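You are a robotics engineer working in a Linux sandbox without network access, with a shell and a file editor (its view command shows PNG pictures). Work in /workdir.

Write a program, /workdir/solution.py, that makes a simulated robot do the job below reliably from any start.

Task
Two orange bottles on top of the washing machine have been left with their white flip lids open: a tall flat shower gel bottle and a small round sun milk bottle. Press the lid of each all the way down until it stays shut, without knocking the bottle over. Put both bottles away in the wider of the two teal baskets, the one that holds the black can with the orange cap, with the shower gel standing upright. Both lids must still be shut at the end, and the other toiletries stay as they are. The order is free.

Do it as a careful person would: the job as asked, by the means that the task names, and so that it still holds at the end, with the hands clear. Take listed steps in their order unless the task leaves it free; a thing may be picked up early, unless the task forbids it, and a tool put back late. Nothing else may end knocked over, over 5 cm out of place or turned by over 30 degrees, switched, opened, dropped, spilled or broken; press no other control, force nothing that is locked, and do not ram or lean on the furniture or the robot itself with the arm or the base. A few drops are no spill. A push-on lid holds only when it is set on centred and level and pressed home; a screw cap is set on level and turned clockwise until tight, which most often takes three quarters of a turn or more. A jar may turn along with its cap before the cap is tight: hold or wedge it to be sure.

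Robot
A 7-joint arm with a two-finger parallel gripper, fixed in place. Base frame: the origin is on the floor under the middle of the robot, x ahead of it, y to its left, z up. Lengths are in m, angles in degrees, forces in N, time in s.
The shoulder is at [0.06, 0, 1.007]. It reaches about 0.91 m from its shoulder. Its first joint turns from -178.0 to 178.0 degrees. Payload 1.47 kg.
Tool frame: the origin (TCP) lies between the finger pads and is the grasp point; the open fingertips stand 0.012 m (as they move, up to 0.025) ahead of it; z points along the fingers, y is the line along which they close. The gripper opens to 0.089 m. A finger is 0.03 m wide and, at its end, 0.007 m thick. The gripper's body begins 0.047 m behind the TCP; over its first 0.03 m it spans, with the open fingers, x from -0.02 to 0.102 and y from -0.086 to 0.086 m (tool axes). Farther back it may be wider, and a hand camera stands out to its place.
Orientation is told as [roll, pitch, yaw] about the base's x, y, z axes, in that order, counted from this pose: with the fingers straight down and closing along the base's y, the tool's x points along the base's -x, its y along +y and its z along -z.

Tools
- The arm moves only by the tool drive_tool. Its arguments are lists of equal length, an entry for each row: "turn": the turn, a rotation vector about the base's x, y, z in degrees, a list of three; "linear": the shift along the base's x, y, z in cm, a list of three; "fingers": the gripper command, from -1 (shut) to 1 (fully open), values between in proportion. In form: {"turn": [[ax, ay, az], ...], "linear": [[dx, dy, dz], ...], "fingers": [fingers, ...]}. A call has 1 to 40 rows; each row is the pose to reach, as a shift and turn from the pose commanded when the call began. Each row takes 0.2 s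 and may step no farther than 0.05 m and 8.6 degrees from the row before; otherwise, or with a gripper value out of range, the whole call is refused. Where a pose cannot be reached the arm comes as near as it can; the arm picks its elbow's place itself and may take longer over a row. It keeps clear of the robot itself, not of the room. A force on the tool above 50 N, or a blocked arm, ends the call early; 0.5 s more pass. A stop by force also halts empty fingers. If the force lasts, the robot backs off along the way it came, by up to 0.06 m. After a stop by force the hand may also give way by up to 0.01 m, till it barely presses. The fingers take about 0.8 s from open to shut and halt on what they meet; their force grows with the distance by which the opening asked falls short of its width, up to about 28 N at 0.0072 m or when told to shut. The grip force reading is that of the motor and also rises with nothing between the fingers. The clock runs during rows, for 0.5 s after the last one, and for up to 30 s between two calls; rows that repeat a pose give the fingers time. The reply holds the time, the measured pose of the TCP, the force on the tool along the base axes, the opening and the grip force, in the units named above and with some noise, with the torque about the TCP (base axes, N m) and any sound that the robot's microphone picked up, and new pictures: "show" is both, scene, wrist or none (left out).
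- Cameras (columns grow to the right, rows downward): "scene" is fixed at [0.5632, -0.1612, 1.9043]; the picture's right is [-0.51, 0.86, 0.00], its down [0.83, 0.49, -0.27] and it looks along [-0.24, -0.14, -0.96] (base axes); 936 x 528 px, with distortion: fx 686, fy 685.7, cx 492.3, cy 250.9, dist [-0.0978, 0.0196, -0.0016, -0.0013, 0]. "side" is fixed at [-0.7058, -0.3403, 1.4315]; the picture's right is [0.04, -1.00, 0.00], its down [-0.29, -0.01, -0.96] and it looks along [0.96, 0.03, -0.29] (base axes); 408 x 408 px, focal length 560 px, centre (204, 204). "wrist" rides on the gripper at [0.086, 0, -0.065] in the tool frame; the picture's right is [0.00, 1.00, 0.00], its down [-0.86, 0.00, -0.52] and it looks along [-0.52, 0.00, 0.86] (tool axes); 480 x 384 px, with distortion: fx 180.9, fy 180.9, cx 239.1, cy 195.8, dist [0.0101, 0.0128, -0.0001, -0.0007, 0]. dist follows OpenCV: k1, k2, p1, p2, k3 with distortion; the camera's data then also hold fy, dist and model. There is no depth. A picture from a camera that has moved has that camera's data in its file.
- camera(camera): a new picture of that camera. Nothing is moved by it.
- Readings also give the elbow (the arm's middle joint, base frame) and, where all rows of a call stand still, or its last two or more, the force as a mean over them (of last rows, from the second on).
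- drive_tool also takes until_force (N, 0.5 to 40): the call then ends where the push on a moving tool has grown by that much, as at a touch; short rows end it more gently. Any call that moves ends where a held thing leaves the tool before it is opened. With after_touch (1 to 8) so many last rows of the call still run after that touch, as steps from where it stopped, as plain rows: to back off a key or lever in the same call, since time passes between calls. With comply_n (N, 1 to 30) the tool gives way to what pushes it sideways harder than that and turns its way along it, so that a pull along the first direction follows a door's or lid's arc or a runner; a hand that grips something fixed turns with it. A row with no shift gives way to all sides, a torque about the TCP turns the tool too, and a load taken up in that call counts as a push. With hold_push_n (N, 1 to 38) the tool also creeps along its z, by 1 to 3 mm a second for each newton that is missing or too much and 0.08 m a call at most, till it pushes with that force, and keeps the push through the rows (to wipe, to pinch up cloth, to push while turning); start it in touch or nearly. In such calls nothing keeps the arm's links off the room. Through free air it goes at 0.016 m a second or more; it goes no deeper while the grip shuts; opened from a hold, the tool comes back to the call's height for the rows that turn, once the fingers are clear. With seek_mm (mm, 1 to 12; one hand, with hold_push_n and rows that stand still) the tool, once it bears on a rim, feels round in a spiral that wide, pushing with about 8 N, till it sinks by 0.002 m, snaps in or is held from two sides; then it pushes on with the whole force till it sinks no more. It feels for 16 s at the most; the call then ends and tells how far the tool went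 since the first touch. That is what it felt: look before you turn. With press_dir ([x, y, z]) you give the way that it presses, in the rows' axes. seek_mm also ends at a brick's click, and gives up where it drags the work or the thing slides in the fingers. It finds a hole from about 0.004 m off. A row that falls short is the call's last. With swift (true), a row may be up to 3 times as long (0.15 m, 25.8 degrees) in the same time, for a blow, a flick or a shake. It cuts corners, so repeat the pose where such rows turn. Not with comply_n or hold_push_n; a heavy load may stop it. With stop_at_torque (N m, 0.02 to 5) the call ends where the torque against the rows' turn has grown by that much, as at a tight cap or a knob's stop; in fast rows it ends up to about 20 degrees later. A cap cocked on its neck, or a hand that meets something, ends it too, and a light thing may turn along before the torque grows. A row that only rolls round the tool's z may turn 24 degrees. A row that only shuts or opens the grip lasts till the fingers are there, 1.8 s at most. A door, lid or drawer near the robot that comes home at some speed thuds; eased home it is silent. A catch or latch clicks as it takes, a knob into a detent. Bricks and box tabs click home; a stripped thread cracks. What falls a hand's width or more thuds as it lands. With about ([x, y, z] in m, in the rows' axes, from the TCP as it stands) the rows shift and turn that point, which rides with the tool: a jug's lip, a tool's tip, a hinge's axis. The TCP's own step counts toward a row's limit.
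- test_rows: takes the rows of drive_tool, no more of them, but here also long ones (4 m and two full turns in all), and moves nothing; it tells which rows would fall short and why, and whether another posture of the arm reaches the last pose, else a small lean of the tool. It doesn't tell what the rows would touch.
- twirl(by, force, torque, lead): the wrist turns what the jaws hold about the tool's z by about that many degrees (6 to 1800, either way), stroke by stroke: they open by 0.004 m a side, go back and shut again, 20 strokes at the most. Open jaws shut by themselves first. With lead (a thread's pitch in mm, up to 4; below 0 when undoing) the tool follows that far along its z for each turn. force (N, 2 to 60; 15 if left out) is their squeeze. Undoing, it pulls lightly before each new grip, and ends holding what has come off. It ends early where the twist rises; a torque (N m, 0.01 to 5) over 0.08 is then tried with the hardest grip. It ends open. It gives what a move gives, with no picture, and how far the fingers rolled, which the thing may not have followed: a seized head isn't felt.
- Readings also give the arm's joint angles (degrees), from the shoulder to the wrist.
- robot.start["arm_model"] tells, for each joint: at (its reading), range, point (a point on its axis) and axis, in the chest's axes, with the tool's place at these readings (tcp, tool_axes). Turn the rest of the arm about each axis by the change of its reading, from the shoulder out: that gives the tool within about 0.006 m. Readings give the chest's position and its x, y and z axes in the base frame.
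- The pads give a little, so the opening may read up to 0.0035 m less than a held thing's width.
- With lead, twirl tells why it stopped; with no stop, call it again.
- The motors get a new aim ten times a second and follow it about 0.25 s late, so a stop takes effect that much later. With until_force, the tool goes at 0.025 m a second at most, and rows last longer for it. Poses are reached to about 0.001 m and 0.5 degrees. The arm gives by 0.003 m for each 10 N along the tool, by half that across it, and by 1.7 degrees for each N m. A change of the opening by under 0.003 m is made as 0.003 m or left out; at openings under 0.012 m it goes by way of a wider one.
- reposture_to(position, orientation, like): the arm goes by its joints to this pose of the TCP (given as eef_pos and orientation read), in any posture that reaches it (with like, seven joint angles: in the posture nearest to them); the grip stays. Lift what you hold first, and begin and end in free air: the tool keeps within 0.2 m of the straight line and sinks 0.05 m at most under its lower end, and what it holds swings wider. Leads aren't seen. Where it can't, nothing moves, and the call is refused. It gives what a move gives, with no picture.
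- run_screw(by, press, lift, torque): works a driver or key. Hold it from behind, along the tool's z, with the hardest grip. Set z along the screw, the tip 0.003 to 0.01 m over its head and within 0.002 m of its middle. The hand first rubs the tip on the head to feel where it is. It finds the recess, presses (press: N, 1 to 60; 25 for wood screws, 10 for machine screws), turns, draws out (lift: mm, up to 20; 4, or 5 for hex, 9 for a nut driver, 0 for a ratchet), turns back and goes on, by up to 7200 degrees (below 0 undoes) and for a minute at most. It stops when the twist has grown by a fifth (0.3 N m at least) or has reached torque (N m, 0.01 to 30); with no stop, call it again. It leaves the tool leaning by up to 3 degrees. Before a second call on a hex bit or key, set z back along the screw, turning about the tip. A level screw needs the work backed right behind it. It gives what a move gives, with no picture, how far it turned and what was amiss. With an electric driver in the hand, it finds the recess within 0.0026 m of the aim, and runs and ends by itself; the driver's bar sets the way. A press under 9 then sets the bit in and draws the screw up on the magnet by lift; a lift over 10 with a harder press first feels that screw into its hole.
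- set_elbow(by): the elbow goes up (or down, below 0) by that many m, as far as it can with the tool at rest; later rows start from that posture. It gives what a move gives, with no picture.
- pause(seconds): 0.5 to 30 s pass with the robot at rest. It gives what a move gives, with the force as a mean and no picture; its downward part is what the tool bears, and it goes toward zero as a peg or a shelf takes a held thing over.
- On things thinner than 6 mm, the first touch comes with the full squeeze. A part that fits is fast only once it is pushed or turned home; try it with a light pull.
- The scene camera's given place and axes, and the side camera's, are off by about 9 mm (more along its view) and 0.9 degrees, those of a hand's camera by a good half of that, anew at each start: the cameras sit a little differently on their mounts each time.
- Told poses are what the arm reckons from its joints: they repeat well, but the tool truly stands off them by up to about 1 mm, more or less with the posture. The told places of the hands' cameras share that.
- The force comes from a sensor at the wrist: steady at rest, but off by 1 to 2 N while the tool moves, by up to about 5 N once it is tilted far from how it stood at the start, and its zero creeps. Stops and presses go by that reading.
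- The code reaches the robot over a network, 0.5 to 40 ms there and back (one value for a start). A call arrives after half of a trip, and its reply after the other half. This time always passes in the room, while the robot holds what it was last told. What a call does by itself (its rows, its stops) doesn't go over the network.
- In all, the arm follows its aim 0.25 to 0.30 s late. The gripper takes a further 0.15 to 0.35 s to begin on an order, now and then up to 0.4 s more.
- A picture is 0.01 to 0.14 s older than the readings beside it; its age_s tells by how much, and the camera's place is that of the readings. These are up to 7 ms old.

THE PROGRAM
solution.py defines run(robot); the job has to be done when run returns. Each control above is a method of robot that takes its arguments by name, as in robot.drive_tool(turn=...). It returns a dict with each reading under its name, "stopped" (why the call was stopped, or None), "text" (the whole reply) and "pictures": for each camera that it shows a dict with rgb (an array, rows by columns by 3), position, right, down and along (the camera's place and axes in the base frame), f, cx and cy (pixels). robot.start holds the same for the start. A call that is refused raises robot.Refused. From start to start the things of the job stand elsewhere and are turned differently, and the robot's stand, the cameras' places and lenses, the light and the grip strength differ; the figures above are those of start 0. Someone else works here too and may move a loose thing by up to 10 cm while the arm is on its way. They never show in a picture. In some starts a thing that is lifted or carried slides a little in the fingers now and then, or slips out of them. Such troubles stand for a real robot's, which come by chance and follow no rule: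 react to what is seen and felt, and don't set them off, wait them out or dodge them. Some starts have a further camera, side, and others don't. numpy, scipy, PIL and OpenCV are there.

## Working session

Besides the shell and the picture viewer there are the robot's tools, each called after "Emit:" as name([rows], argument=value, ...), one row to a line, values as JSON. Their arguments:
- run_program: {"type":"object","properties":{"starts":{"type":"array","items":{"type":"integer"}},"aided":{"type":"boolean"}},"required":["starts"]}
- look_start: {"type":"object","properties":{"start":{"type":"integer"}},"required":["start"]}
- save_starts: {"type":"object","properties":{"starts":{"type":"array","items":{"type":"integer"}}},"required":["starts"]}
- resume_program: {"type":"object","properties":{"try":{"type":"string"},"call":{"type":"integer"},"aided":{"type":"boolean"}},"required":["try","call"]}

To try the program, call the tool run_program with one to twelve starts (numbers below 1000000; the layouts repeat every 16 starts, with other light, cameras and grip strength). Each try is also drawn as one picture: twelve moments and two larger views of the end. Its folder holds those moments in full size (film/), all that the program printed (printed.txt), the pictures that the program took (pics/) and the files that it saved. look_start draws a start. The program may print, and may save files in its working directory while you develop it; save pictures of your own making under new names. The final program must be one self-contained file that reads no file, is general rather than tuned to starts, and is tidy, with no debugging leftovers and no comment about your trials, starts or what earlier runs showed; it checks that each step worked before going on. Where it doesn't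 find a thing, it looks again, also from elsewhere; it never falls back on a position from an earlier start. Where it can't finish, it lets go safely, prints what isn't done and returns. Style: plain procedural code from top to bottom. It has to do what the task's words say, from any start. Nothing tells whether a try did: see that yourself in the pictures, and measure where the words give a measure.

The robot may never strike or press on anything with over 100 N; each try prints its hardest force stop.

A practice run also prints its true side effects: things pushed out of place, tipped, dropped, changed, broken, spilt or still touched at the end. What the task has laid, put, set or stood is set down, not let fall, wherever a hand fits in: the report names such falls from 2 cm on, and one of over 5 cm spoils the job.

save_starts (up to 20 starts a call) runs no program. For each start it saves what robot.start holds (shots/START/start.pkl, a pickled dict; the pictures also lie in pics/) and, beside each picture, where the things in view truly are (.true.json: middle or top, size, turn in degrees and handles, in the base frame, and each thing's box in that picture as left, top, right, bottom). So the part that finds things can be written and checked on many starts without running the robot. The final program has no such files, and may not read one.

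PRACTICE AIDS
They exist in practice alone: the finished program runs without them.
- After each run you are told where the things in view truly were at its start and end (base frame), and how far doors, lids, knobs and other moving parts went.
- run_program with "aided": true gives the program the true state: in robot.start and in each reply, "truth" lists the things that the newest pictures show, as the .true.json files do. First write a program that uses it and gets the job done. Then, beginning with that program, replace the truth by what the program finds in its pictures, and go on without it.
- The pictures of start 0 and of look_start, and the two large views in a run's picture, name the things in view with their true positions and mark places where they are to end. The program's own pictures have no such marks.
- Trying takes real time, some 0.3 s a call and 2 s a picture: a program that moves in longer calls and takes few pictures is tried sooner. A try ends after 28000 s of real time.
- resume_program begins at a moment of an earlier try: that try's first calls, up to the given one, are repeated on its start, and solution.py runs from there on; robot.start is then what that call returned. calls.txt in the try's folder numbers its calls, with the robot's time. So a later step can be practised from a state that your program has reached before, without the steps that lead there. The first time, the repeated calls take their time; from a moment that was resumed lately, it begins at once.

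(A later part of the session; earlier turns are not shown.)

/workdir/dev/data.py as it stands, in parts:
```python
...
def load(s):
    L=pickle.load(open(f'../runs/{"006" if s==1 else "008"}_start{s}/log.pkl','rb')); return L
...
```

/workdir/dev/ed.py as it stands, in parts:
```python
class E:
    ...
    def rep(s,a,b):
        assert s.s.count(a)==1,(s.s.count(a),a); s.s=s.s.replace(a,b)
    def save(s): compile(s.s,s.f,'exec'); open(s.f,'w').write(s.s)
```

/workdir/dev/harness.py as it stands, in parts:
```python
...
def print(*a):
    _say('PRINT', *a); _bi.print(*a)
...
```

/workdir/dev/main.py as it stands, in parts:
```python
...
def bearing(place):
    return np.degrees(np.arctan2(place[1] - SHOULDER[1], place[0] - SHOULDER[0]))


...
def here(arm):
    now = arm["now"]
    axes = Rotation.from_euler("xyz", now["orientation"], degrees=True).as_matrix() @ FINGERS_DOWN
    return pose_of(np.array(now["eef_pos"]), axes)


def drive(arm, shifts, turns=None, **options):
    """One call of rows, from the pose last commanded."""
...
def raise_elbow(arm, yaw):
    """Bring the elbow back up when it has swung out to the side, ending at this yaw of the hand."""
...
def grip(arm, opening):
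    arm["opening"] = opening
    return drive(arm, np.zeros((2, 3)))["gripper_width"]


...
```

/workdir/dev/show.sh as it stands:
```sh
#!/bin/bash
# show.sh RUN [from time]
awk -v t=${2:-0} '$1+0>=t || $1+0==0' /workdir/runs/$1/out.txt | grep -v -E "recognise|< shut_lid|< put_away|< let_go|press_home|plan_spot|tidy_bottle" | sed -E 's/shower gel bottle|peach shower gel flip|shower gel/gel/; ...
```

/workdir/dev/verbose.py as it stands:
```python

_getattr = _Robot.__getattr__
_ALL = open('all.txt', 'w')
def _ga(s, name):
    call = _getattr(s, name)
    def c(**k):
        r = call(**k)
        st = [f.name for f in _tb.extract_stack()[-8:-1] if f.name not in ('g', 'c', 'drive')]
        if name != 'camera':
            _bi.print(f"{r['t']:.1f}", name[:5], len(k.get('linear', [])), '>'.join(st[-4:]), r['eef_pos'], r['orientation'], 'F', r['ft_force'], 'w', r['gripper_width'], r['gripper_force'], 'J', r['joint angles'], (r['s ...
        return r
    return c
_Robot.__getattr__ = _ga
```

```bash
cd /workdir; dev/show.sh 021_start1002; awk '$1>115 && $1<140' runs/021_start1002/all.txt | cut -c1-260; echo; head -32 runs/021_start1006/all.txt | cut -c1-330
```

```text
 47.2 < spout_ways [156, 162, 168] 
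 65.5 < find_bottle <gel [ 0.3395 -0.4783] yaw 269 lid 100 tip 0 z 0.85 like 0.90 ERR [-0.5 0.7] yaw -1 tilt 0> 
 83.5 TRUTH lid gel lid 51.5
 94.2 TRUTH lid gel lid 10.8
 96.2 TRUTH lid gel lid 8.5
 96.2 < feel_lid 0.0149 
 102.0 TRUTH lid gel lid -0.0
 102.0 call drive_tool ['heard: click'] [0.336, -0.4795, 1.0493] [-2.4, 2.1, 15.7] 0.0
 105.6 < feel_lid 0.0117 
 116.0 way [(340, -478, 1009), (360, -436, 1214), (381, -395, 1214), (401, -353, 1214), (422, -311, 1167), (442, -269, 1167), (464, -228, 1167), (504, -204, 1167), (544, 
 126.0 took 0.0322 0.0337
 128.8 TRUTH moved gel [0.34, -0.479, 0.931] -> [0.354, -0.451, 1.101] -94.0 0
 128.8 slide 0.0 0.0 true [-0. -0. 0.] w 0.0337
 134.7 TRUTH moved gel [0.354, -0.451, 1.101] -> [0.542, -0.179, 1.033] -130.0 1
 134.7 slide 0.0 0.022 true [-0.001 0.001 0.02 ] w 0.0289
 136.7 TRUTH moved gel [0.542, -0.179, 1.033] -> [0.543, -0.181, 0.963] -130.0 1
 138.7 TRUTH moved gel [0.543, -0.181, 0.963] -> [0.543, -0.179, 0.937] -130.0 1
 138.7 < set_down -0.0018 
 147.3 < feel_lid 0.0118 
 198.4 < find_bottle <milk [ 0.3494 -0.5585] yaw 429 lid 100 tip 0 z 0.85 like 0.84 ERR [-0.6 0.5] yaw -1 tilt 0> 
 212.0 TRUTH lid milk lid 49.4
 221.4 TRUTH lid milk lid 9.9
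 222.3 TRUTH lid milk lid 8.6
 223.5 < feel_lid 0.0143 
 231.6 TRUTH lid milk lid 2.6
 239.7 call drive_tool ['heard: click'] [0.3538, -0.5646, 0.9691] [-3.3, 7.5, 45.5] 0.0
 243.2 < feel_lid 0.0118 
 258.5 way [(348, -558, 960), (367, -508, 1018), (385, -458, 1048), (403, -408, 1110), (414, -356, 1110), (424, -304, 1110), (435, -252, 1118), (445, -200, 1112), (456, -
 268.6 took 0.0241 0.0233
 275.3 TRUTH moved milk [0.35, -0.56, 0.891] -> [0.456, -0.148, 1.05] -173.0 0
 275.3 slide 0.0 0.006 true [0. 0. 0.004] w 0.0233
 277.6 TRUTH moved milk [0.456, -0.148, 1.05] -> [0.456, -0.148, 0.924] -173.0 0
 279.7 TRUTH moved milk [0.456, -0.148, 0.924] -> [0.456, -0.149, 0.897] -173.0 0
 279.7 < set_down -0.0023 
 291.7 < feel_lid 0.0117 
 307.4 < still_stands True 
 308.7 PRINT The gel stands in the wide basket with its lid shut.
 308.7 PRINT The milk stands in the wide basket with its lid shut.
 308.7 END joints [ 81.5 44.5 42.8 128.2 54.9 115.1 141.6]
116.0 drive 3 look_from>travel>move>follow [0.368, -0.1112, 1.1407] [-0.2, -0.2, 154.2] F [-0.2, 0.2, 0.1] w 0.0888 0.0 J [-45.9, -28.7, 17.8, 113.6, 8.7, 94.1, -3.7]  []
122.7 drive 12 look_closely>travel>move>follow [0.3401, -0.4785, 1.0888] [0.3, 0.2, 88.7] F [-0.1, 0.2, 0.0] w 0.0496 0.0 J [-65.1, 16.5, 7.0, 76.1, -2.4, 87.5, 33.1]  []
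124.5 drive 6 take>take>move>follow [0.34, -0.4789, 0.9894] [-0.1, 0.1, 88.7] F [-0.2, 0.2, 0.3] w 0.0496 0.0 J [-64.6, 15.6, 5.7, 93.6, -1.6, 70.7, 32.7]  []
126.0 drive 2 put_away>take>take>grip [0.3401, -0.4787, 0.9895] [-0.2, 0.0, 88.8] F [-0.2, 0.4, 0.2] w 0.0337 26.5 J [-64.7, 15.7, 5.7, 93.5, -1.5, 70.8, 32.5]  []
128.8 drive 11 tidy_bottle>put_away>move>follow [0.354, -0.4507, 1.1591] [0.0, 0.0, 85.4] F [-0.2, 0.1, -2.2] w 0.0337 27.0 J [-60.3, 17.4, 4.7, 62.8, -1.4, 99.8, 38.6]  []
134.7 drive 25 tidy_bottle>put_away>move>follow [0.5434, -0.1793, 1.1114] [0.1, 0.1, 49.1] F [-0.4, 0.0, -2.2] w 0.0289 26.9 J [-33.1, 8.8, 14.4, 82.8, -2.2, 88.8, 112.1]  []
136.7 drive 5 put_away>set_down>move>follow [0.544, -0.1813, 1.0414] [-0.1, -0.1, 49.1] F [-0.3, 0.1, -2.3] w 0.0289 27.0 J [-33.0, 7.4, 13.4, 96.0, -1.7, 76.7, 111.6]  []
138.7 drive 2 put_away>set_down>move>follow [0.5436, -0.1797, 1.0152] [-0.1, -0.1, 49.1] F [-0.4, 0.3, -1.8] w 0.0289 26.9 J [-38.7, 7.7, 19.6, 100.2, -2.6, 72.5, 112.4] stopped in row 1: the force on the tool changed by as much as was asked; the commanded pos

5.2 drive 27 look_from>travel>move>follow [0.3363, -0.0139, 1.2147] [0.1, 0.0, 82.5] F [-0.2, 0.4, -0.2] w 0.0888 0.1 J [137.3, -76.1, -17.5, 91.2, -48.0, 157.0, -175.3]  ["out of reach, approached as far as the arm can: row 14 (row 14: the arm would meet the robot's body; short by 0.007 m and 8.0 degrees)"]
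6.2 drive 15 look_from>travel>move>follow [0.3359, -0.0134, 1.2151] [0.1, 0.0, 82.4] F [-0.3, -0.1, -0.3] w 0.0888 0.0 J [137.2, -76.0, -17.6, 91.2, -47.9, 156.9, -175.2]  ["out of reach, approached as far as the arm can: row 2 (row 2: the arm would meet the robot's body; short by 0.007 m and 8.0 degrees)"]
7.1 drive 15 look_from>travel>move>follow [0.3359, -0.0135, 1.2151] [0.1, 0.0, 82.4] F [0.0, -0.1, -0.4] w 0.0888 0.0 J [137.2, -76.0, -17.6, 91.2, -47.9, 156.9, -175.2]  ["out of reach, approached as far as the arm can: row 2 (row 2: the arm would meet the robot's body; short by 0.007 m and 8.0 degrees)"]
8.1 drive 15 look_from>travel>move>follow [0.3359, -0.0134, 1.2151] [0.1, 0.0, 82.4] F [0.0, 0.2, -0.2] w 0.0888 0.0 J [137.2, -76.0, -17.6, 91.2, -47.9, 156.9, -175.2]  ["out of reach, approached as far as the arm can: row 2 (row 2: the arm would meet the robot's body; short by 0.007 m and 8.0 degrees)"]
9.1 drive 15 look_from>travel>move>follow [0.3359, -0.0134, 1.2151] [0.1, 0.0, 82.4] F [0.0, 0.0, 0.0] w 0.0888 0.0 J [137.2, -76.0, -17.6, 91.2, -47.9, 156.9, -175.2]  ["out of reach, approached as far as the arm can: row 2 (row 2: the arm would meet the robot's body; short by 0.007 m and 8.0 degrees)"]
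10.0 drive 2 run>tidy_bottle>let_go>grip [0.3359, -0.0135, 1.2151] [0.1, 0.0, 82.4] F [0.0, -0.1, 0.0] w 0.0888 0.1 J [137.2, -76.0, -17.6, 91.2, -47.9, 156.9, -175.2]  []
10.8 drive 3 run>run>tidy_bottle>let_go [0.3359, -0.0134, 1.2151] [0.1, 0.0, 82.4] F [0.1, 0.1, -0.4] w 0.0888 0.1 J [137.2, -76.0, -17.6, 91.2, -47.9, 156.9, -175.2]  ["out of reach, approached as far as the arm can: row 1 (row 1: the arm would meet the robot's body; short by 0.015 m and 0.0 degrees)"]
11.8 drive 2 tidy_bottle>raise_elbow>move>follow [0.3359, -0.0134, 1.2151] [0.1, 0.0, 82.4] F [0.1, -0.2, -0.2] w 0.0888 0.1 J [137.2, -76.0, -17.6, 91.2, -47.9, 156.9, -175.2]  []
15.9 repos 0 run>run>tidy_bottle>raise_elbow [0.336, -0.0138, 1.215] [-0.2, -0.2, 177.0] F [0.3, -0.2, 0.0] w 0.0888 0.0 J [-2.7, -30.4, -0.3, 103.2, 0.1, 107.4, 0.2]  []
19.1 drive 13 look_from>travel>move>follow [0.1583, -0.3665, 1.2499] [0.3, 0.0, 105.1] F [0.1, 0.2, -0.1] w 0.0888 0.1 J [-26.9, -11.3, -38.8, 77.7, -7.8, 111.1, 7.0]  []
20.1 drive 2 travel>raise_elbow>move>follow [0.1584, -0.3665, 1.2499] [0.3, 0.0, 105.2] F [0.1, 0.2, 0.0] w 0.0888 0.0 J [-26.9, -11.3, -38.7, 77.7, -7.9, 111.0, 6.9]  []
21.8 repos 0 find_baskets>look_from>travel>raise_elbow [0.1584, -0.3661, 1.2502] [0.3, 0.3, 105.1] F [0.3, 0.3, 0.0] w 0.0888 0.0 J [-71.8, -8.7, -2.5, 78.3, -0.7, 110.1, 0.4]  []
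23.6 drive 6 look_from>travel>move>follow [0.3287, -0.2686, 1.2499] [0.0, -0.5, 135.1] F [0.2, 0.3, -0.1] w 0.0888 0.0 J [-57.1, -7.8, 10.3, 77.1, 1.5, 111.1, -1.4]  []
25.6 drive 6 look_from>travel>move>follow [0.4273, -0.0983, 1.2498] [-0.1, 0.3, 164.7] F [0.2, 0.2, 0.1] w 0.0888 0.0 J [-42.8, -9.4, 23.0, 78.2, 4.1, 110.1, -3.4]  []
27.4 drive 6 look_from>travel>move>follow [0.4268, 0.0983, 1.2502] [0.2, 0.0, -164.6] F [0.1, 0.3, 0.0] w 0.0888 0.1 J [-33.5, -11.3, 39.3, 77.5, 7.4, 111.1, -7.4]  []
28.4 drive 2 travel>raise_elbow>move>follow [0.4268, 0.0979, 1.2502] [0.2, 0.0, -164.8] F [-0.1, 0.0, 0.1] w 0.0888 0.2 J [-33.6, -11.3, 39.3, 77.5, 7.5, 111.1, -7.4]  []
30.2 repos 0 find_baskets>look_from>travel>raise_elbow [0.4265, 0.0979, 1.2494] [0.3, 0.2, -164.9] F [0.3, 0.3, -0.2] w 0.0888 0.2 J [14.0, -8.6, 1.0, 78.3, -0.1, 110.1, -0.2]  []
32.0 drive 6 look_from>travel>move>follow [0.3282, 0.2693, 1.2508] [-0.1, -0.4, -135.1] F [0.4, 0.3, 0.3] w 0.0888 0.0 J [26.1, -8.0, 16.1, 76.9, 2.5, 111.2, -2.0]  []
33.9 drive 6 look_from>travel>move>follow [0.1583, 0.3664, 1.2497] [0.2, 0.1, -104.9] F [0.2, 0.3, 0.3] w 0.0888 0.1 J [37.9, -10.1, 30.6, 78.0, 5.2, 110.5, -5.2]  []
35.7 drive 6 look_from>travel>move>follow [0.2033, 0.532, 1.2493] [-0.3, 11.5, -105.1] F [0.2, 0.3, -0.1] w 0.0888 0.1 J [52.6, 21.8, 38.0, 46.7, -15.9, 103.5, 6.9]  []
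36.7 drive 2 travel>raise_elbow>move>follow [0.2032, 0.5316, 1.2498] [-0.3, 11.6, -105.1] F [0.0, 0.1, -0.2] w 0.0888 0.1 J [52.5, 21.7, 38.0, 46.9, -15.8, 103.4, 6.9]  []
38.1 repos 0 find_baskets>look_from>travel>raise_elbow [0.2031, 0.5316, 1.2496] [-0.4, 11.5, -105.0] F [0.6, -0.1, -0.3] w 0.0888 0.2 J [73.7, 18.9, 1.7, 47.2, -0.2, 102.3, 0.2]  []
40.6 drive 9 look_from>travel>move>follow [0.4491, 0.388, 1.2501] [0.2, 11.7, -135.0] F [0.2, 0.1, 0.1] w 0.0888 0.1 J [50.7, 18.5, -9.0, 48.1, 3.3, 101.9, -1.5]  []
43.0 drive 9 look_from>travel>move>follow [0.591, 0.1434, 1.2502] [-0.2, 11.3, -164.9] F [0.7, 0.5, 0.0] w 0.0888 0.1 J [26.8, 20.0, -19.7, 46.5, 8.3, 103.1, -3.5]  []
45.5 drive 9 look_from>travel>move>follow [0.592, -0.143, 1.2498] [0.1, 11.6, 164.9] F [0.1, -0.1, -0.3] w 0.0888 0.1 J [5.8, 21.1, -34.8, 47.3, 14.3, 103.0, -6.2]  []
48.0 drive 9 look_from>travel>move>follow [0.4481, -0.3888, 1.25] [0.0, 11.4, 135.2] F [0.0, -0.4, 0.7] w 0.0888 0.0 J [-20.0, 22.6, -43.5, 46.8, 18.8, 104.1, -8.3]  []
49.0 drive 2 travel>raise_elbow>move>follow [0.4482, -0.3884, 1.2502] [0.1, 11.5, 135.2] F [0.1, 0.0, 0.2] w 0.0888 0.1 J [-19.8, 22.5, -43.5, 46.8, 18.7, 104.1, -8.3]  []
50.6 repos 0 find_baskets>look_from>travel>raise_elbow [0.4478, -0.3887, 1.2509] [0.1, 11.4, 135.0] F [0.2, 0.2, 0.2] w 0.0888 0.1 J [-45.3, 19.0, 0.5, 46.8, -0.4, 102.8, 0.1]  []
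53.2 drive 9 look_from>travel>move>follow [0.2023, -0.531, 1.2492] [-0.1, 11.5, 105.0] F [0.1, 0.4, -0.1] w 0.0888 0.0 J [-66.3, 18.9, -14.0, 47.8, 5.5, 102.2, -2.5]  []
58.5 drive 12 look_from>travel>move>follow [0.3735, -0.1605, 1.1402] [0.0, 0.0, 168.7] F [0.0, 0.4, -0.2] w 0.0888 0.1 J [-38.9, -22.8, 8.8, 110.5, 3.4, 92.1, -19.4]  []
59.7 drive 3 look_from>travel>move>follow [0.4433, -0.1548, 1.1394] [-0.1, -0.1, 168.6] F [0.0, 0.4, -0.1] w 0.0888 0.1 J [-37.0, -11.3, 12.9, 100.3, 2.6, 90.8, -12.9]  []
60.9 drive 3 look_from>travel>move>follow [0.5229, -0.148, 1.1397] [0.1, 0.2, 168.6] F [0.2, 0.4, -0.1] w 0.0888 0.0 J [-33.5, 3.4, 16.6, 84.7, -1.1, 91.8, -5.6]  []
```

Emit:
save_starts(starts=[1006,1002,1022,1038,1054,1070])

```text
shots/1006: start.pkl, pics/000_scene.true.json, pics/000_wrist.true.json, pics/000_side.true.json
shots/1002: start.pkl, pics/000_scene.true.json, pics/000_wrist.true.json, pics/000_side.true.json
shots/1022: start.pkl, pics/000_scene.true.json, pics/000_wrist.true.json, pics/000_side.true.json
shots/1038: start.pkl, pics/000_scene.true.json, pics/000_wrist.true.json, pics/000_side.true.json
shots/1054: start.pkl, pics/000_scene.true.json, pics/000_wrist.true.json, pics/000_side.true.json
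shots/1070: start.pkl, pics/000_scene.true.json, pics/000_wrist.true.json, pics/000_side.true.json
```

```bash
cd /workdir; cat > /tmp/st.py <<'EOF'
import pickle,glob,numpy as np
rows=[]
for f in glob.glob('shots/*/start.pkl'):
    s=pickle.load(open(f,'rb')); n=int(f.split('/')[1])
    p=s['eef_pos']; b=np.degrees(np.arctan2(p[1],p[0]-0.06))
    rows.append((n%16,n,p,s['orientation'],round(b),round(np.hypot(p[1],p[0]-0.06),3),s['joint angles'],s['elbow']))
for r in sorted(rows): print(*r)
EOF
python3 /tmp/st.py
```

```text
0 0 [0.1797, -0.3479, 1.2177] [0.0, 0.0, 0.0] -71 0.368 [-71.4, -14.1, 0.3, 89.7, 0.1, 104.4, 109.0] [0.054, 0.019, 1.3039]
0 112 [0.3222, -0.2557, 1.2537] [0.0, 0.0, 0.0] -44 0.366 [-22.8, -10.9, -17.2, 79.1, -3.4, 111.3, 139.1] [0.0479, -0.0122, 1.3039]
1 1 [0.3309, -0.2515, 1.2495] [0.0, 0.0, 0.0] -43 0.37 [-21.7, -10.8, -17.0, 79.9, -3.4, 110.5, 140.4] [0.049, -0.0119, 1.3039]
1 113 [0.3128, -0.068, 1.2756] [-0.1, -0.1, 0.0] -15 0.262 [98.5, -54.8, -28.4, 81.4, -40.2, 142.9, -132.8] [0.116, -0.2069, 1.2139]
2 2 [0.3761, -0.1096, 1.2565] [0.1, 0.0, 0.1] -19 0.335 [-115.1, -40.6, 45.1, 80.6, 34.4, 125.2, 123.7] [0.1629, 0.131, 1.2542]
2 114 [0.2245, -0.2956, 1.2489] [0.0, -0.1, 0.0] -61 0.338 [-61.2, -16.3, 0.2, 85.7, 0.1, 110.5, 119.0] [0.045, 0.028, 1.303]
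3 3 [0.3388, -0.1967, 1.2572] [0.0, 0.0, 0.0] -35 0.341 [-34.7, -14.6, -0.3, 82.6, -0.1, 112.0, 144.9] [0.0411, 0.013, 1.3042]
3 115 [0.0132, -0.3203, 1.258] [0.0, 0.0, -0.1] -98 0.324 [-97.5, -17.7, -0.5, 85.2, -0.2, 112.5, 81.9] [0.0651, 0.039, 1.3021]
4 4 [0.0783, -0.3542, 1.2301] [-0.1, -0.2, -0.1] -87 0.355 [-87.2, -15.4, 0.1, 88.5, 0.2, 106.7, 93.0] [0.059, 0.0271, 1.3029]
4 100 [0.107, -0.3407, 1.1987] [0.0, 0.0, 0.0] -82 0.344 [-81.7, -20.2, -0.3, 98.4, -0.1, 101.7, 98.0] [0.0522, 0.051, 1.3]
5 5 [0.3409, -0.1454, 1.211] [0.0, 0.0, 0.1] -27 0.316 [-96.7, -37.6, 37.7, 97.7, 23.8, 111.9, 124.1] [0.1091, 0.141, 1.2638]
5 101 [0.423, -0.2262, 1.1871] [0.0, 0.0, -0.1] -32 0.428 [-32.2, -5.2, 0.3, 86.1, 0.0, 99.1, 148.1] [0.082, -0.014, 1.3039]
6 6 [0.0802, -0.3957, 1.2351] [0.0, 0.0, 0.0] -87 0.396 [-86.6, -6.8, -0.5, 79.2, 0.0, 107.7, 93.0] [0.0611, -0.0171, 1.304]
6 22 [0.316, -0.0539, 1.2728] [0.0, -0.1, 0.1] -12 0.262 [100.5, -55.0, -28.6, 82.5, -39.7, 142.0, -130.1] [0.1237, -0.206, 1.2131]
6 38 [0.2654, -0.3407, 1.2205] [0.0, 0.0, 0.0] -59 0.398 [-58.7, -8.1, -0.2, 83.2, 0.0, 104.9, 121.2] [0.0649, -0.0091, 1.3039]
6 54 [0.0336, -0.3901, 1.2046] [0.0, 0.0, 0.0] -94 0.391 [-93.1, -10.9, -0.6, 89.0, -0.1, 102.0, 86.2] [0.06, 0.0041, 1.305]
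6 70 [0.3433, -0.1416, 1.2765] [0.0, 0.0, -0.1] -27 0.317 [-38.4, -16.7, 8.1, 80.3, 2.6, 116.2, 150.6] [0.038, 0.0271, 1.3029]
6 102 [0.0746, -0.3117, 1.2689] [0.0, 0.0, 0.0] -87 0.312 [-87.5, -18.3, 0.1, 83.5, 0.0, 114.8, 92.7] [0.0579, 0.042, 1.302]
7 7 [0.1379, -0.2887, 1.2833] [0.0, 0.1, -0.1] -75 0.299 [-74.5, -18.5, -0.1, 80.6, -0.2, 117.9, 105.3] [0.0482, 0.0419, 1.3021]
7 103 [0.1319, -0.3683, 1.2456] [0.0, -0.1, 0.0] -79 0.375 [-69.2, -9.8, -8.0, 80.1, -1.4, 109.5, 102.4] [0.0542, -0.004, 1.3048]
8 8 [0.1942, -0.3036, 1.2406] [0.0, 0.1, -0.1] -66 0.332 [-66.0, -18.3, 0.0, 89.1, -0.1, 109.2, 114.1] [0.043, 0.0379, 1.3019]
8 104 [-0.0188, -0.3197, 1.2373] [-0.2, -0.1, 0.0] -104 0.329 [-103.3, -19.3, -0.5, 90.6, 0.0, 108.5, 76.3] [0.07, 0.046, 1.3011]
9 9 [0.2947, -0.1257, 1.2782] [0.0, 0.0, -0.1] -28 0.266 [-94.9, -34.8, 30.7, 85.1, 20.6, 124.0, 123.1] [0.0979, 0.1271, 1.2729]
9 105 [0.1476, -0.3627, 1.2466] [0.0, 0.0, 0.0] -76 0.373 [-74.6, -10.0, -1.5, 80.2, -0.3, 109.8, 103.9] [0.0589, -0.0011, 1.3049]
10 10 [0.1636, -0.2754, 1.275] [-0.1, 0.0, 0.0] -69 0.294 [-67.7, -20.7, -1.1, 84.3, -0.4, 116.3, 111.1] [0.0379, 0.0499, 1.3]
10 106 [0.3764, -0.2696, 1.2015] [-0.1, 0.0, -0.1] -40 0.416 [-31.7, -6.5, -7.8, 85.0, -0.9, 101.4, 140.4] [0.0721, -0.0158, 1.304]
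10 1002 [0.1846, -0.3237, 1.2728] [0.0, 0.0, 0.0] -69 0.347 [-69.2, -11.4, 0.2, 76.4, 0.0, 115.1, 111.0] [0.0579, 0.0061, 1.305]
11 11 [0.1903, -0.3423, 1.2355] [0.0, 0.0, 0.0] -69 0.366 [-69.3, -12.6, 0.1, 85.0, 0.0, 107.6, 110.9] [0.0561, 0.0121, 1.3039]
11 107 [0.3769, -0.1943, 1.2431] [0.0, 0.0, -0.1] -32 0.372 [-39.9, -10.8, 6.8, 81.6, 1.3, 109.1, 147.2] [0.061, 0.0072, 1.3049]
12 12 [0.2249, -0.3212, 1.2342] [0.0, 0.0, 0.0] -63 0.361 [-62.8, -13.7, 0.0, 86.3, 0.0, 107.5, 117.2] [0.0522, 0.0159, 1.304]
12 108 [0.05, -0.3162, 1.2818] [0.1, 0.0, -0.1] -92 0.316 [-91.3, -15.6, -0.3, 78.4, -0.2, 117.3, 88.4] [0.0597, 0.0279, 1.3028]
13 13 [0.3621, -0.2471, 1.1879] [0.0, 0.0, -0.1] -39 0.39 [-37.4, -12.5, -1.5, 93.4, -0.4, 99.0, 141.1] [0.0498, 0.0059, 1.3039]
13 109 [0.2772, -0.2747, 1.2632] [0.0, 0.0, -0.1] -52 0.35 [-49.2, -12.2, -1.9, 79.2, -0.4, 113.0, 128.9] [0.0521, 0.0072, 1.304]
14 14 [0.1793, -0.4269, 1.1909] [0.0, 0.0, 0.0] -74 0.443 [-73.5, -1.9, -0.8, 81.8, 0.0, 100.0, 105.7] [0.0711, -0.0411, 1.302]
14 110 [0.2656, -0.3793, 1.1931] [0.0, 0.0, 0.0] -62 0.431 [-60.8, -4.0, -0.7, 83.8, 0.0, 100.2, 118.5] [0.0752, -0.0279, 1.3032]
14 1006 [0.3192, -0.0182, 1.2879] [0.1, 0.0, 0.1] -4 0.26 [55.9, -32.0, -28.3, 83.0, -17.7, 124.5, -159.0] [0.015, -0.11, 1.28]
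14 1022 [0.0455, -0.3171, 1.2726] [0.0, 0.1, -0.1] -93 0.317 [-92.2, -16.9, -0.2, 81.5, -0.2, 115.4, 87.6] [0.061, 0.035, 1.3029]
14 1038 [0.3182, -0.0373, 1.2733] [0.0, 0.0, -0.1] -8 0.261 [-39.6, -28.4, 16.5, 88.5, 8.9, 118.6, 159.3] [-0.004, 0.072, 1.2892]
14 1054 [0.385, -0.1282, 1.2012] [0.0, 0.0, 0.0] -22 0.349 [-110.9, -44.1, 46.2, 94.0, 33.8, 115.4, 122.0] [0.1589, 0.1517, 1.2429]
14 1070 [0.0716, -0.3126, 1.2951] [0.0, -0.1, 0.1] -88 0.313 [-83.7, -14.4, -3.0, 74.5, -0.7, 119.9, 92.9] [0.055, 0.0209, 1.3041]
15 15 [0.0724, -0.3849, 1.2142] [0.0, 0.0, -0.1] -88 0.385 [-87.1, -11.2, -0.8, 87.6, -0.2, 103.6, 92.1] [0.0591, 0.0061, 1.3049]
15 111 [0.3763, -0.1096, 1.2484] [0.0, 0.0, -0.1] -19 0.335 [-103.9, -35.7, 44.8, 84.2, 28.3, 119.6, 130.0] [0.13, 0.1279, 1.2672]
```

```bash
cd /workdir/dev; cat ed.py; python3 - <<'EOF'
from ed import E
e=E()
e.rep('''    """Bring the elbow back up when it has swung out to the side, ending at this yaw of the hand."""
    joints, away = arm["now"]["joint angles"], bearing(here(arm))
    if abs(joints[2]) < 35 and abs(joints[0] - away) < 60:
        return
''','''    """Untwist the arm if its elbow has swung out or its last joint is wrapped; end at this yaw."""
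    joints, away = arm["now"]["joint angles"], bearing(here(arm))
    wrapped = abs(180 + away - here(arm)[5] - joints[6]) > 180
    if abs(joints[2]) < 35 and abs(joints[0] - away) < 60 and not wrapped:
        return
''')
e.rep('''    if load and arm["now"]["gripper_width"] < 0.012:
''','''    if load and not is_holding(arm):
''')
e.rep('''            if arm["now"]["gripper_width"] > 0.012:
                drive(arm, np.outer(np.arange(1, 13)''','''            if is_holding(arm):
                drive(arm, np.outer(np.arange(1, 13)''')
e.rep('''def let_go(arm, scene, kind):
''','''def is_holding(arm):
    """Whether a bottle is still in the grip, once the fingers have had time to shut on nothing."""
    grip(arm, 0)
    return grip(arm, 0) > 0.012


def let_go(arm, scene, kind):
''')
e.save()
EOF
diff main_v5.py main.py; cat main.py harness.py verbose.py > ../solution.py; cat topple.py
```

```text
class E:
    def __init__(s,f='main.py'): s.f=f; s.s=open(f).read()
    def between(s,a,b,new):
        i=s.s.index(a); j=s.s.index(b,i); s.s=s.s[:i]+new+s.s[j:]
    def rep(s,a,b):
        assert s.s.count(a)==1,(s.s.count(a),a); s.s=s.s.replace(a,b)
    def save(s): compile(s.s,s.f,'exec'); open(s.f,'w').write(s.s)
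594c594
<     """Bring the elbow back up when it has swung out to the side, ending at this yaw of the hand."""
---
>     """Untwist the arm if its elbow has swung out or its last joint is wrapped; end at this yaw."""
596c596,597
<     if abs(joints[2]) < 35 and abs(joints[0] - away) < 60:
---
>     wrapped = abs(180 + away - here(arm)[5] - joints[6]) > 180
>     if abs(joints[2]) < 35 and abs(joints[0] - away) < 60 and not wrapped:
1297a1299,1304
> def is_holding(arm):
>     """Whether a bottle is still in the grip, once the fingers have had time to shut on nothing."""
>     grip(arm, 0)
>     return grip(arm, 0) > 0.012
> 
> 
1301c1308
<     if load and arm["now"]["gripper_width"] < 0.012:
---
>     if load and not is_holding(arm):
1312c1319
<             if arm["now"]["gripper_width"] > 0.012:
---
>             if is_holding(arm):

# ======== test only: the bottle is tipped and let go low over the top, to practise the recovery
_move = move
def move(arm, *targets, **k):
    load = arm['load']
    if load and _tb.extract_stack()[-2].name == 'put_away':
        name = 'gel' if load['about'] > 0.12 else 'milk'
        rng = _S.setdefault('rng', np.random.default_rng(int(abs(sum(arm['robot'].start['joint angles'])) * 10) + SEED))
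        if DROPS[name] > 0:
            DROPS[name] -= 1
            sc = _S['scene']; kind = GEL if name == 'gel' else MILK; room = room_in(sc, kind); c = sc['wide']['xy']
            g = load['grasp']; b0 = sc['bottles'][kind['name']]
            for _ in range(3000):
                xy = g[:2] + rng.uniform(-0.07, 0.07, 2); dy = rng.uniform(-70, 70); side = rng.choice([0, 180])
                b = dict(b0, xy=xy, yaw=b0['yaw'] + dy, lid=0)
                fall = b['yaw'] + 90 + side if kind is GEL else rng.uniform(0, 360)
                lying = dict(b, xy=xy + heading(fall)[:2] * (kind['hinge'] / 2 + 0.015), yaw=fall - 90, tip=90)
                P = np.concatenate(bottle_parts(lying))
                q = upright(xy, g[2] + 0.008, g[5] + dy); R = turn(np.cross(UP, heading(fall)) * 30); foot = q[:3] - load['about'] * UP
                q2 = pose_of(foot + R @ (load['about'] * UP) + 0.004 * UP, R @ axes_of(q))
                ok = all(clearance(room, np.r_[hand_at(p, 0.06), np.concatenate(bottle_parts(dict(b, xy=p[:2])))]) > 0.004 for p in np.linspace(g, q, 6)[2:])
                if ok and clearance(room, P) > 0.004 and P[:, 0].min() > c[0] - 0.235 and P[:, 1].min() > c[1] - 0.47 and clearance(room, hand_at(q2, 0.06)) > 0.004 and roll_is_free(q) and in_reach(q2): break
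            else: _say('NO TOPPLE'); return _move(arm, *targets, **k)
            _move(arm, raised(g, 0.008), q); _move(arm, (q + q2) / 2, q2)
            _say('TOPPLE', name, xy.round(3), round(fall))
            grip(arm, arm['now']['gripper_width'] + 0.012); drive(arm, np.outer([0.02, 0.04, 0.07], UP)); grip(arm, 0)
            raise RuntimeError('it slipped out of the fingers')
    return _move(arm, *targets, **k)
_put_away = put_away
def put_away(arm, scene, bottle):
    _S['scene'] = scene; return _put_away(arm, scene, bottle)
```

View /workdir/runs/021_start1006/film.png

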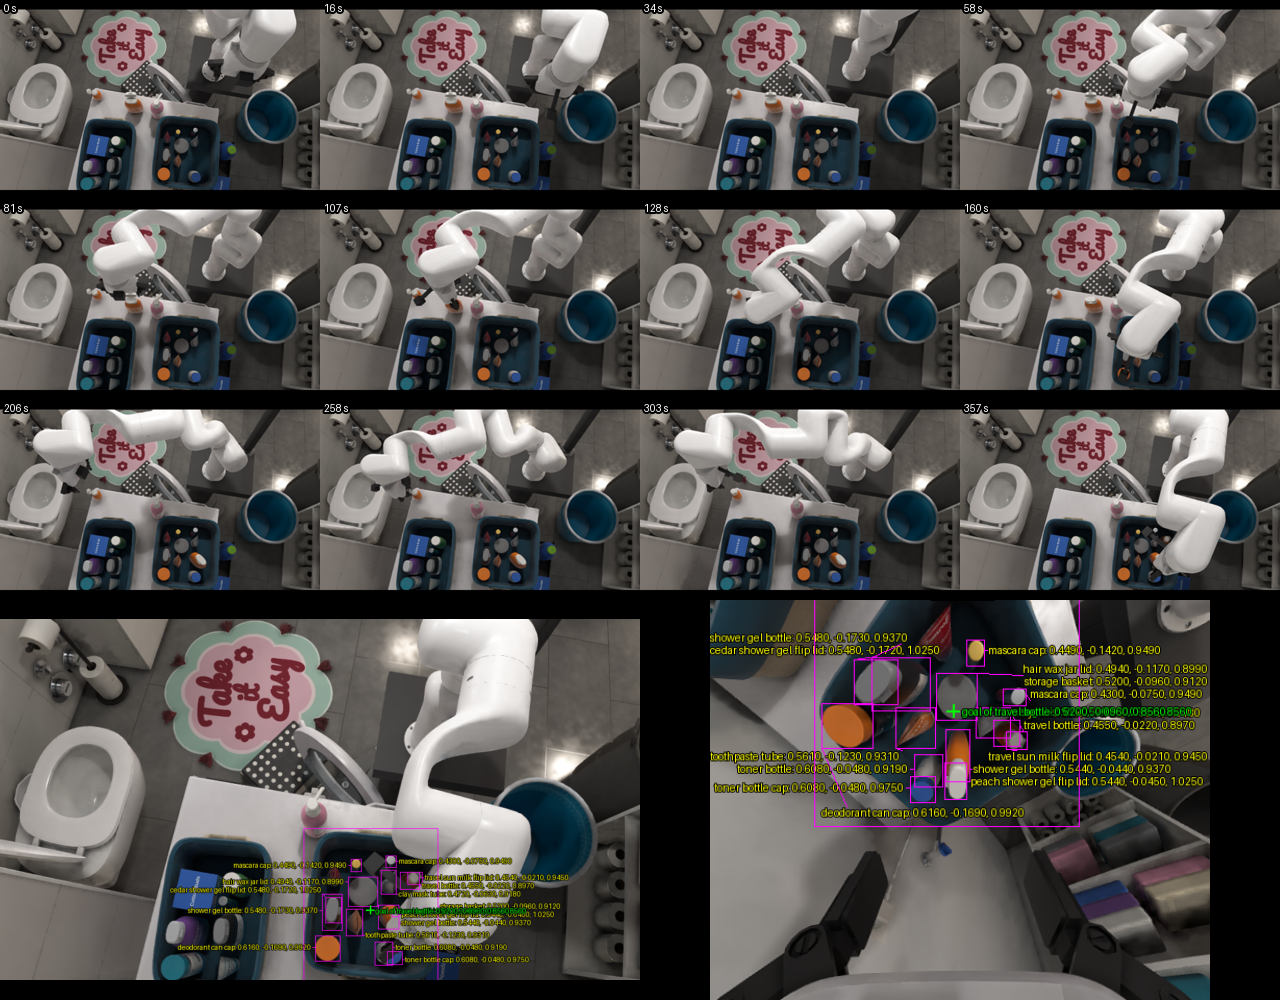

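```bash
cd /workdir/dev; (cat main.py; cat <<'EOF'

def run(robot):
    arm = dict(robot=robot, now=robot.start, opening=0, mount=None, load=None)
    print(robot.start["text"][:900])
    print(grip(arm, 0), arm["now"]["t"]); print(grip(arm, 0), arm["now"]["t"])
EOF
) > ../solution.py
```

```text
(no output)
```

Emit:
resume_program(try="020_start1002", call=88)

```text
start 1002: the program ran to its end; ended at 131 s after 2 calls; force stops 0; side effects: none; picture: runs/023_start1002/film.png
truly, at the start (base frame, m): peach shower gel flip lid middle [0.359, -0.479, 1.024], turned to 100.0 degrees (shut 0.0, open 150.0); travel sun milk flip lid middle [0.331, -0.552, 0.944], turned to 100.0 degrees (shut 0.0, open 150.0); shower gel bottle middle [0.34, -0.479, 0.931], turned -90.0 degrees; travel bottle middle [0.35, -0.559, 0.891], turned 70.0 degrees; rose body lotion pump middle [0.357, -0.369, 1.037], slid to -0.0 (shut 0.0, open 0.012); lotion bottle middle [0.363, -0.371, 0.929], turned -110.0 degrees; mascara cap middle [0.449, -0.27, 0.949], turned -175.0 degrees; mascara cap middle [0.43, -0.203, 0.949], turned -177.0 degrees; cedar shower gel flip lid middle [0.548, -0.3, 1.025], turned to -0.0 degrees (shut 0.0, open 150.0)
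truly, at the end (base frame, m): peach shower gel flip lid middle [0.347, -0.462, 1.019], turned to -0.0 degrees (shut 0.0, open 150.0); travel sun milk flip lid middle [0.331, -0.552, 0.944], turned to 100.0 degrees (shut 0.0, open 150.0); shower gel bottle middle [0.348, -0.462, 0.931], turned -92.0 degrees; travel bottle middle [0.35, -0.559, 0.891], turned 70.0 degrees; rose body lotion pump middle [0.357, -0.369, 1.037], slid to -0.0 (shut 0.0, open 0.012); lotion bottle middle [0.363, -0.371, 0.929], turned -110.0 degrees; toner bottle cap middle [0.527, -0.502, 0.975], turned 162.0 degrees; cedar shower gel flip lid middle [0.548, -0.3, 1.025], turned to -0.0 degrees (shut 0.0, open 150.0); mascara cap middle [0.449, -0.27, 0.949], turned -175.0 degrees; mascara cap middle [0.566, -0.513, 0.949], turned -169.0 degrees; toner bottle middle [0.527, -0.502, 0.919], turned 162.0 degrees; face scrub tube middle [0.475, -0.311, 0.918], turned -176.0 degrees; cedar shower gel flip lid middle [0.62, -0.493, 1.025], turned to -0.0 degrees (shut 0.0, open 150.0); cotton bud box middle [0.557, -0.567, 0.921], turned -179.0 degrees; mascara tube middle [0.449, -0.27, 0.896], turned -175.0 degrees; mascara cap middle [0.43, -0.203, 0.949], turned -177.0 degrees
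truly, parts that move: peach shower gel flip lid turns from 0 (shut) to 150 (open) degrees: 100 at the start, -0 to 100 on the way, -0 at the end; travel sun milk flip lid turns from 0 (shut) to 150 (open) degrees: 100 at the start, 100 to 100 on the way, 100 at the end; rose body lotion pump slides from 0 (shut) to 12 (open) mm: -0 at the start, -0 to -0 on the way, -0 at the end; cedar shower gel flip lid turns from 0 (shut) to 150 (open) degrees: -0 at the start, -0 to -0 on the way, -0 at the end; cedar shower gel flip lid turns from 0 (shut) to 150 (open) degrees: -0 at the start, -0 to -0 on the way, -0 at the end; cedar shower gel flip lid turns from 0 (shut) to 150 (open) degrees: -0 at the start, -0 to -0 on the way, -0 at the end; volume conditioner flip lid turns from 0 (shut) to 150 (open) degrees: -0 at the start, -0 to -0 on the way, -0 at the end; washer start button slides from 0 (shut) to 3 (open) mm: -0 at the start, -0 to -0 on the way, -0 at the end
t: 128.6
eef_pos: [0.3521, -0.4542, 1.1263]
orientation: [-0.3, -0.1, 86.5]
ft_force: [-0.3, 0.1, 0.8]
ft_torque: [0.01, -0.04, 0.01]
gripper_width: 0.0233
gripper_force: 0.3
joint angles: [-60.7, 14.9, 4.2, 72.0, -0.8, 93.1, 36.8]
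elbow: [0.1251, -0.108, 1.277]
joints allow a turn about the tool's z of: [140.0, -220.0]
chest position: [-0.0001, 0.0002, 1.0069]
chest axes: [[1.0, 0.0, 0.0], [0.0, 1.0, -0.0001], [0.0, 0.0001, 1.0]]
stopped in row 9: the held thing left the tool; the commanded pose is now the measured one
0.0 129.6
0.0 130.5
```

```bash
cd /workdir/dev; python3 - <<'EOF'
from ed import E
e=E()
e.rep('''    grip(arm, 0)
    return grip(arm, 0) > 0.012
''','''    return drive(arm, np.zeros((6, 3)))["gripper_width"] > 0.012
''')
e.s=e.s.replace("raise_elbow(","untwist(")
e.rep('''    """Untwist the arm if its elbow has swung out or its last joint is wrapped; end at this yaw."""''','''    """Reposture the arm, to this yaw, if its elbow has swung out or its last joint is wrapped."""''')
e.rep('print("The elbow stays out to the side.")','print("The arm stays in its twisted posture.")')
e.save()
EOF
diff main_v5.py main.py; awk 'length>100' main.py; cp main.py main_v6.py; cp main.py ../solution.py
```

```text
593,594c593,594
< def raise_elbow(arm, yaw):
<     """Bring the elbow back up when it has swung out to the side, ending at this yaw of the hand."""
---
> def untwist(arm, yaw):
>     """Reposture the arm, to this yaw, if its elbow has swung out or its last joint is wrapped."""
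596c596,597
<     if abs(joints[2]) < 35 and abs(joints[0] - away) < 60:
---
>     wrapped = abs(180 + away - here(arm)[5] - joints[6]) > 180
>     if abs(joints[2]) < 35 and abs(joints[0] - away) < 60 and not wrapped:
605c606
<         print("The elbow stays out to the side.")
---
>         print("The arm stays in its twisted posture.")
616c617
<     raise_elbow(arm, target[5])
---
>     untwist(arm, target[5])
1297a1299,1303
> def is_holding(arm):
>     """Whether a bottle is still in the grip, once the fingers have had time to shut on nothing."""
>     return drive(arm, np.zeros((6, 3)))["gripper_width"] > 0.012
> 
> 
1301c1307
<     if load and arm["now"]["gripper_width"] < 0.012:
---
>     if load and not is_holding(arm):
1312c1318
<             if arm["now"]["gripper_width"] > 0.012:
---
>             if is_holding(arm):
1328c1334
<                 raise_elbow(arm, bearing(here(arm)) + 180)
---
>                 untwist(arm, bearing(here(arm)) + 180)
```

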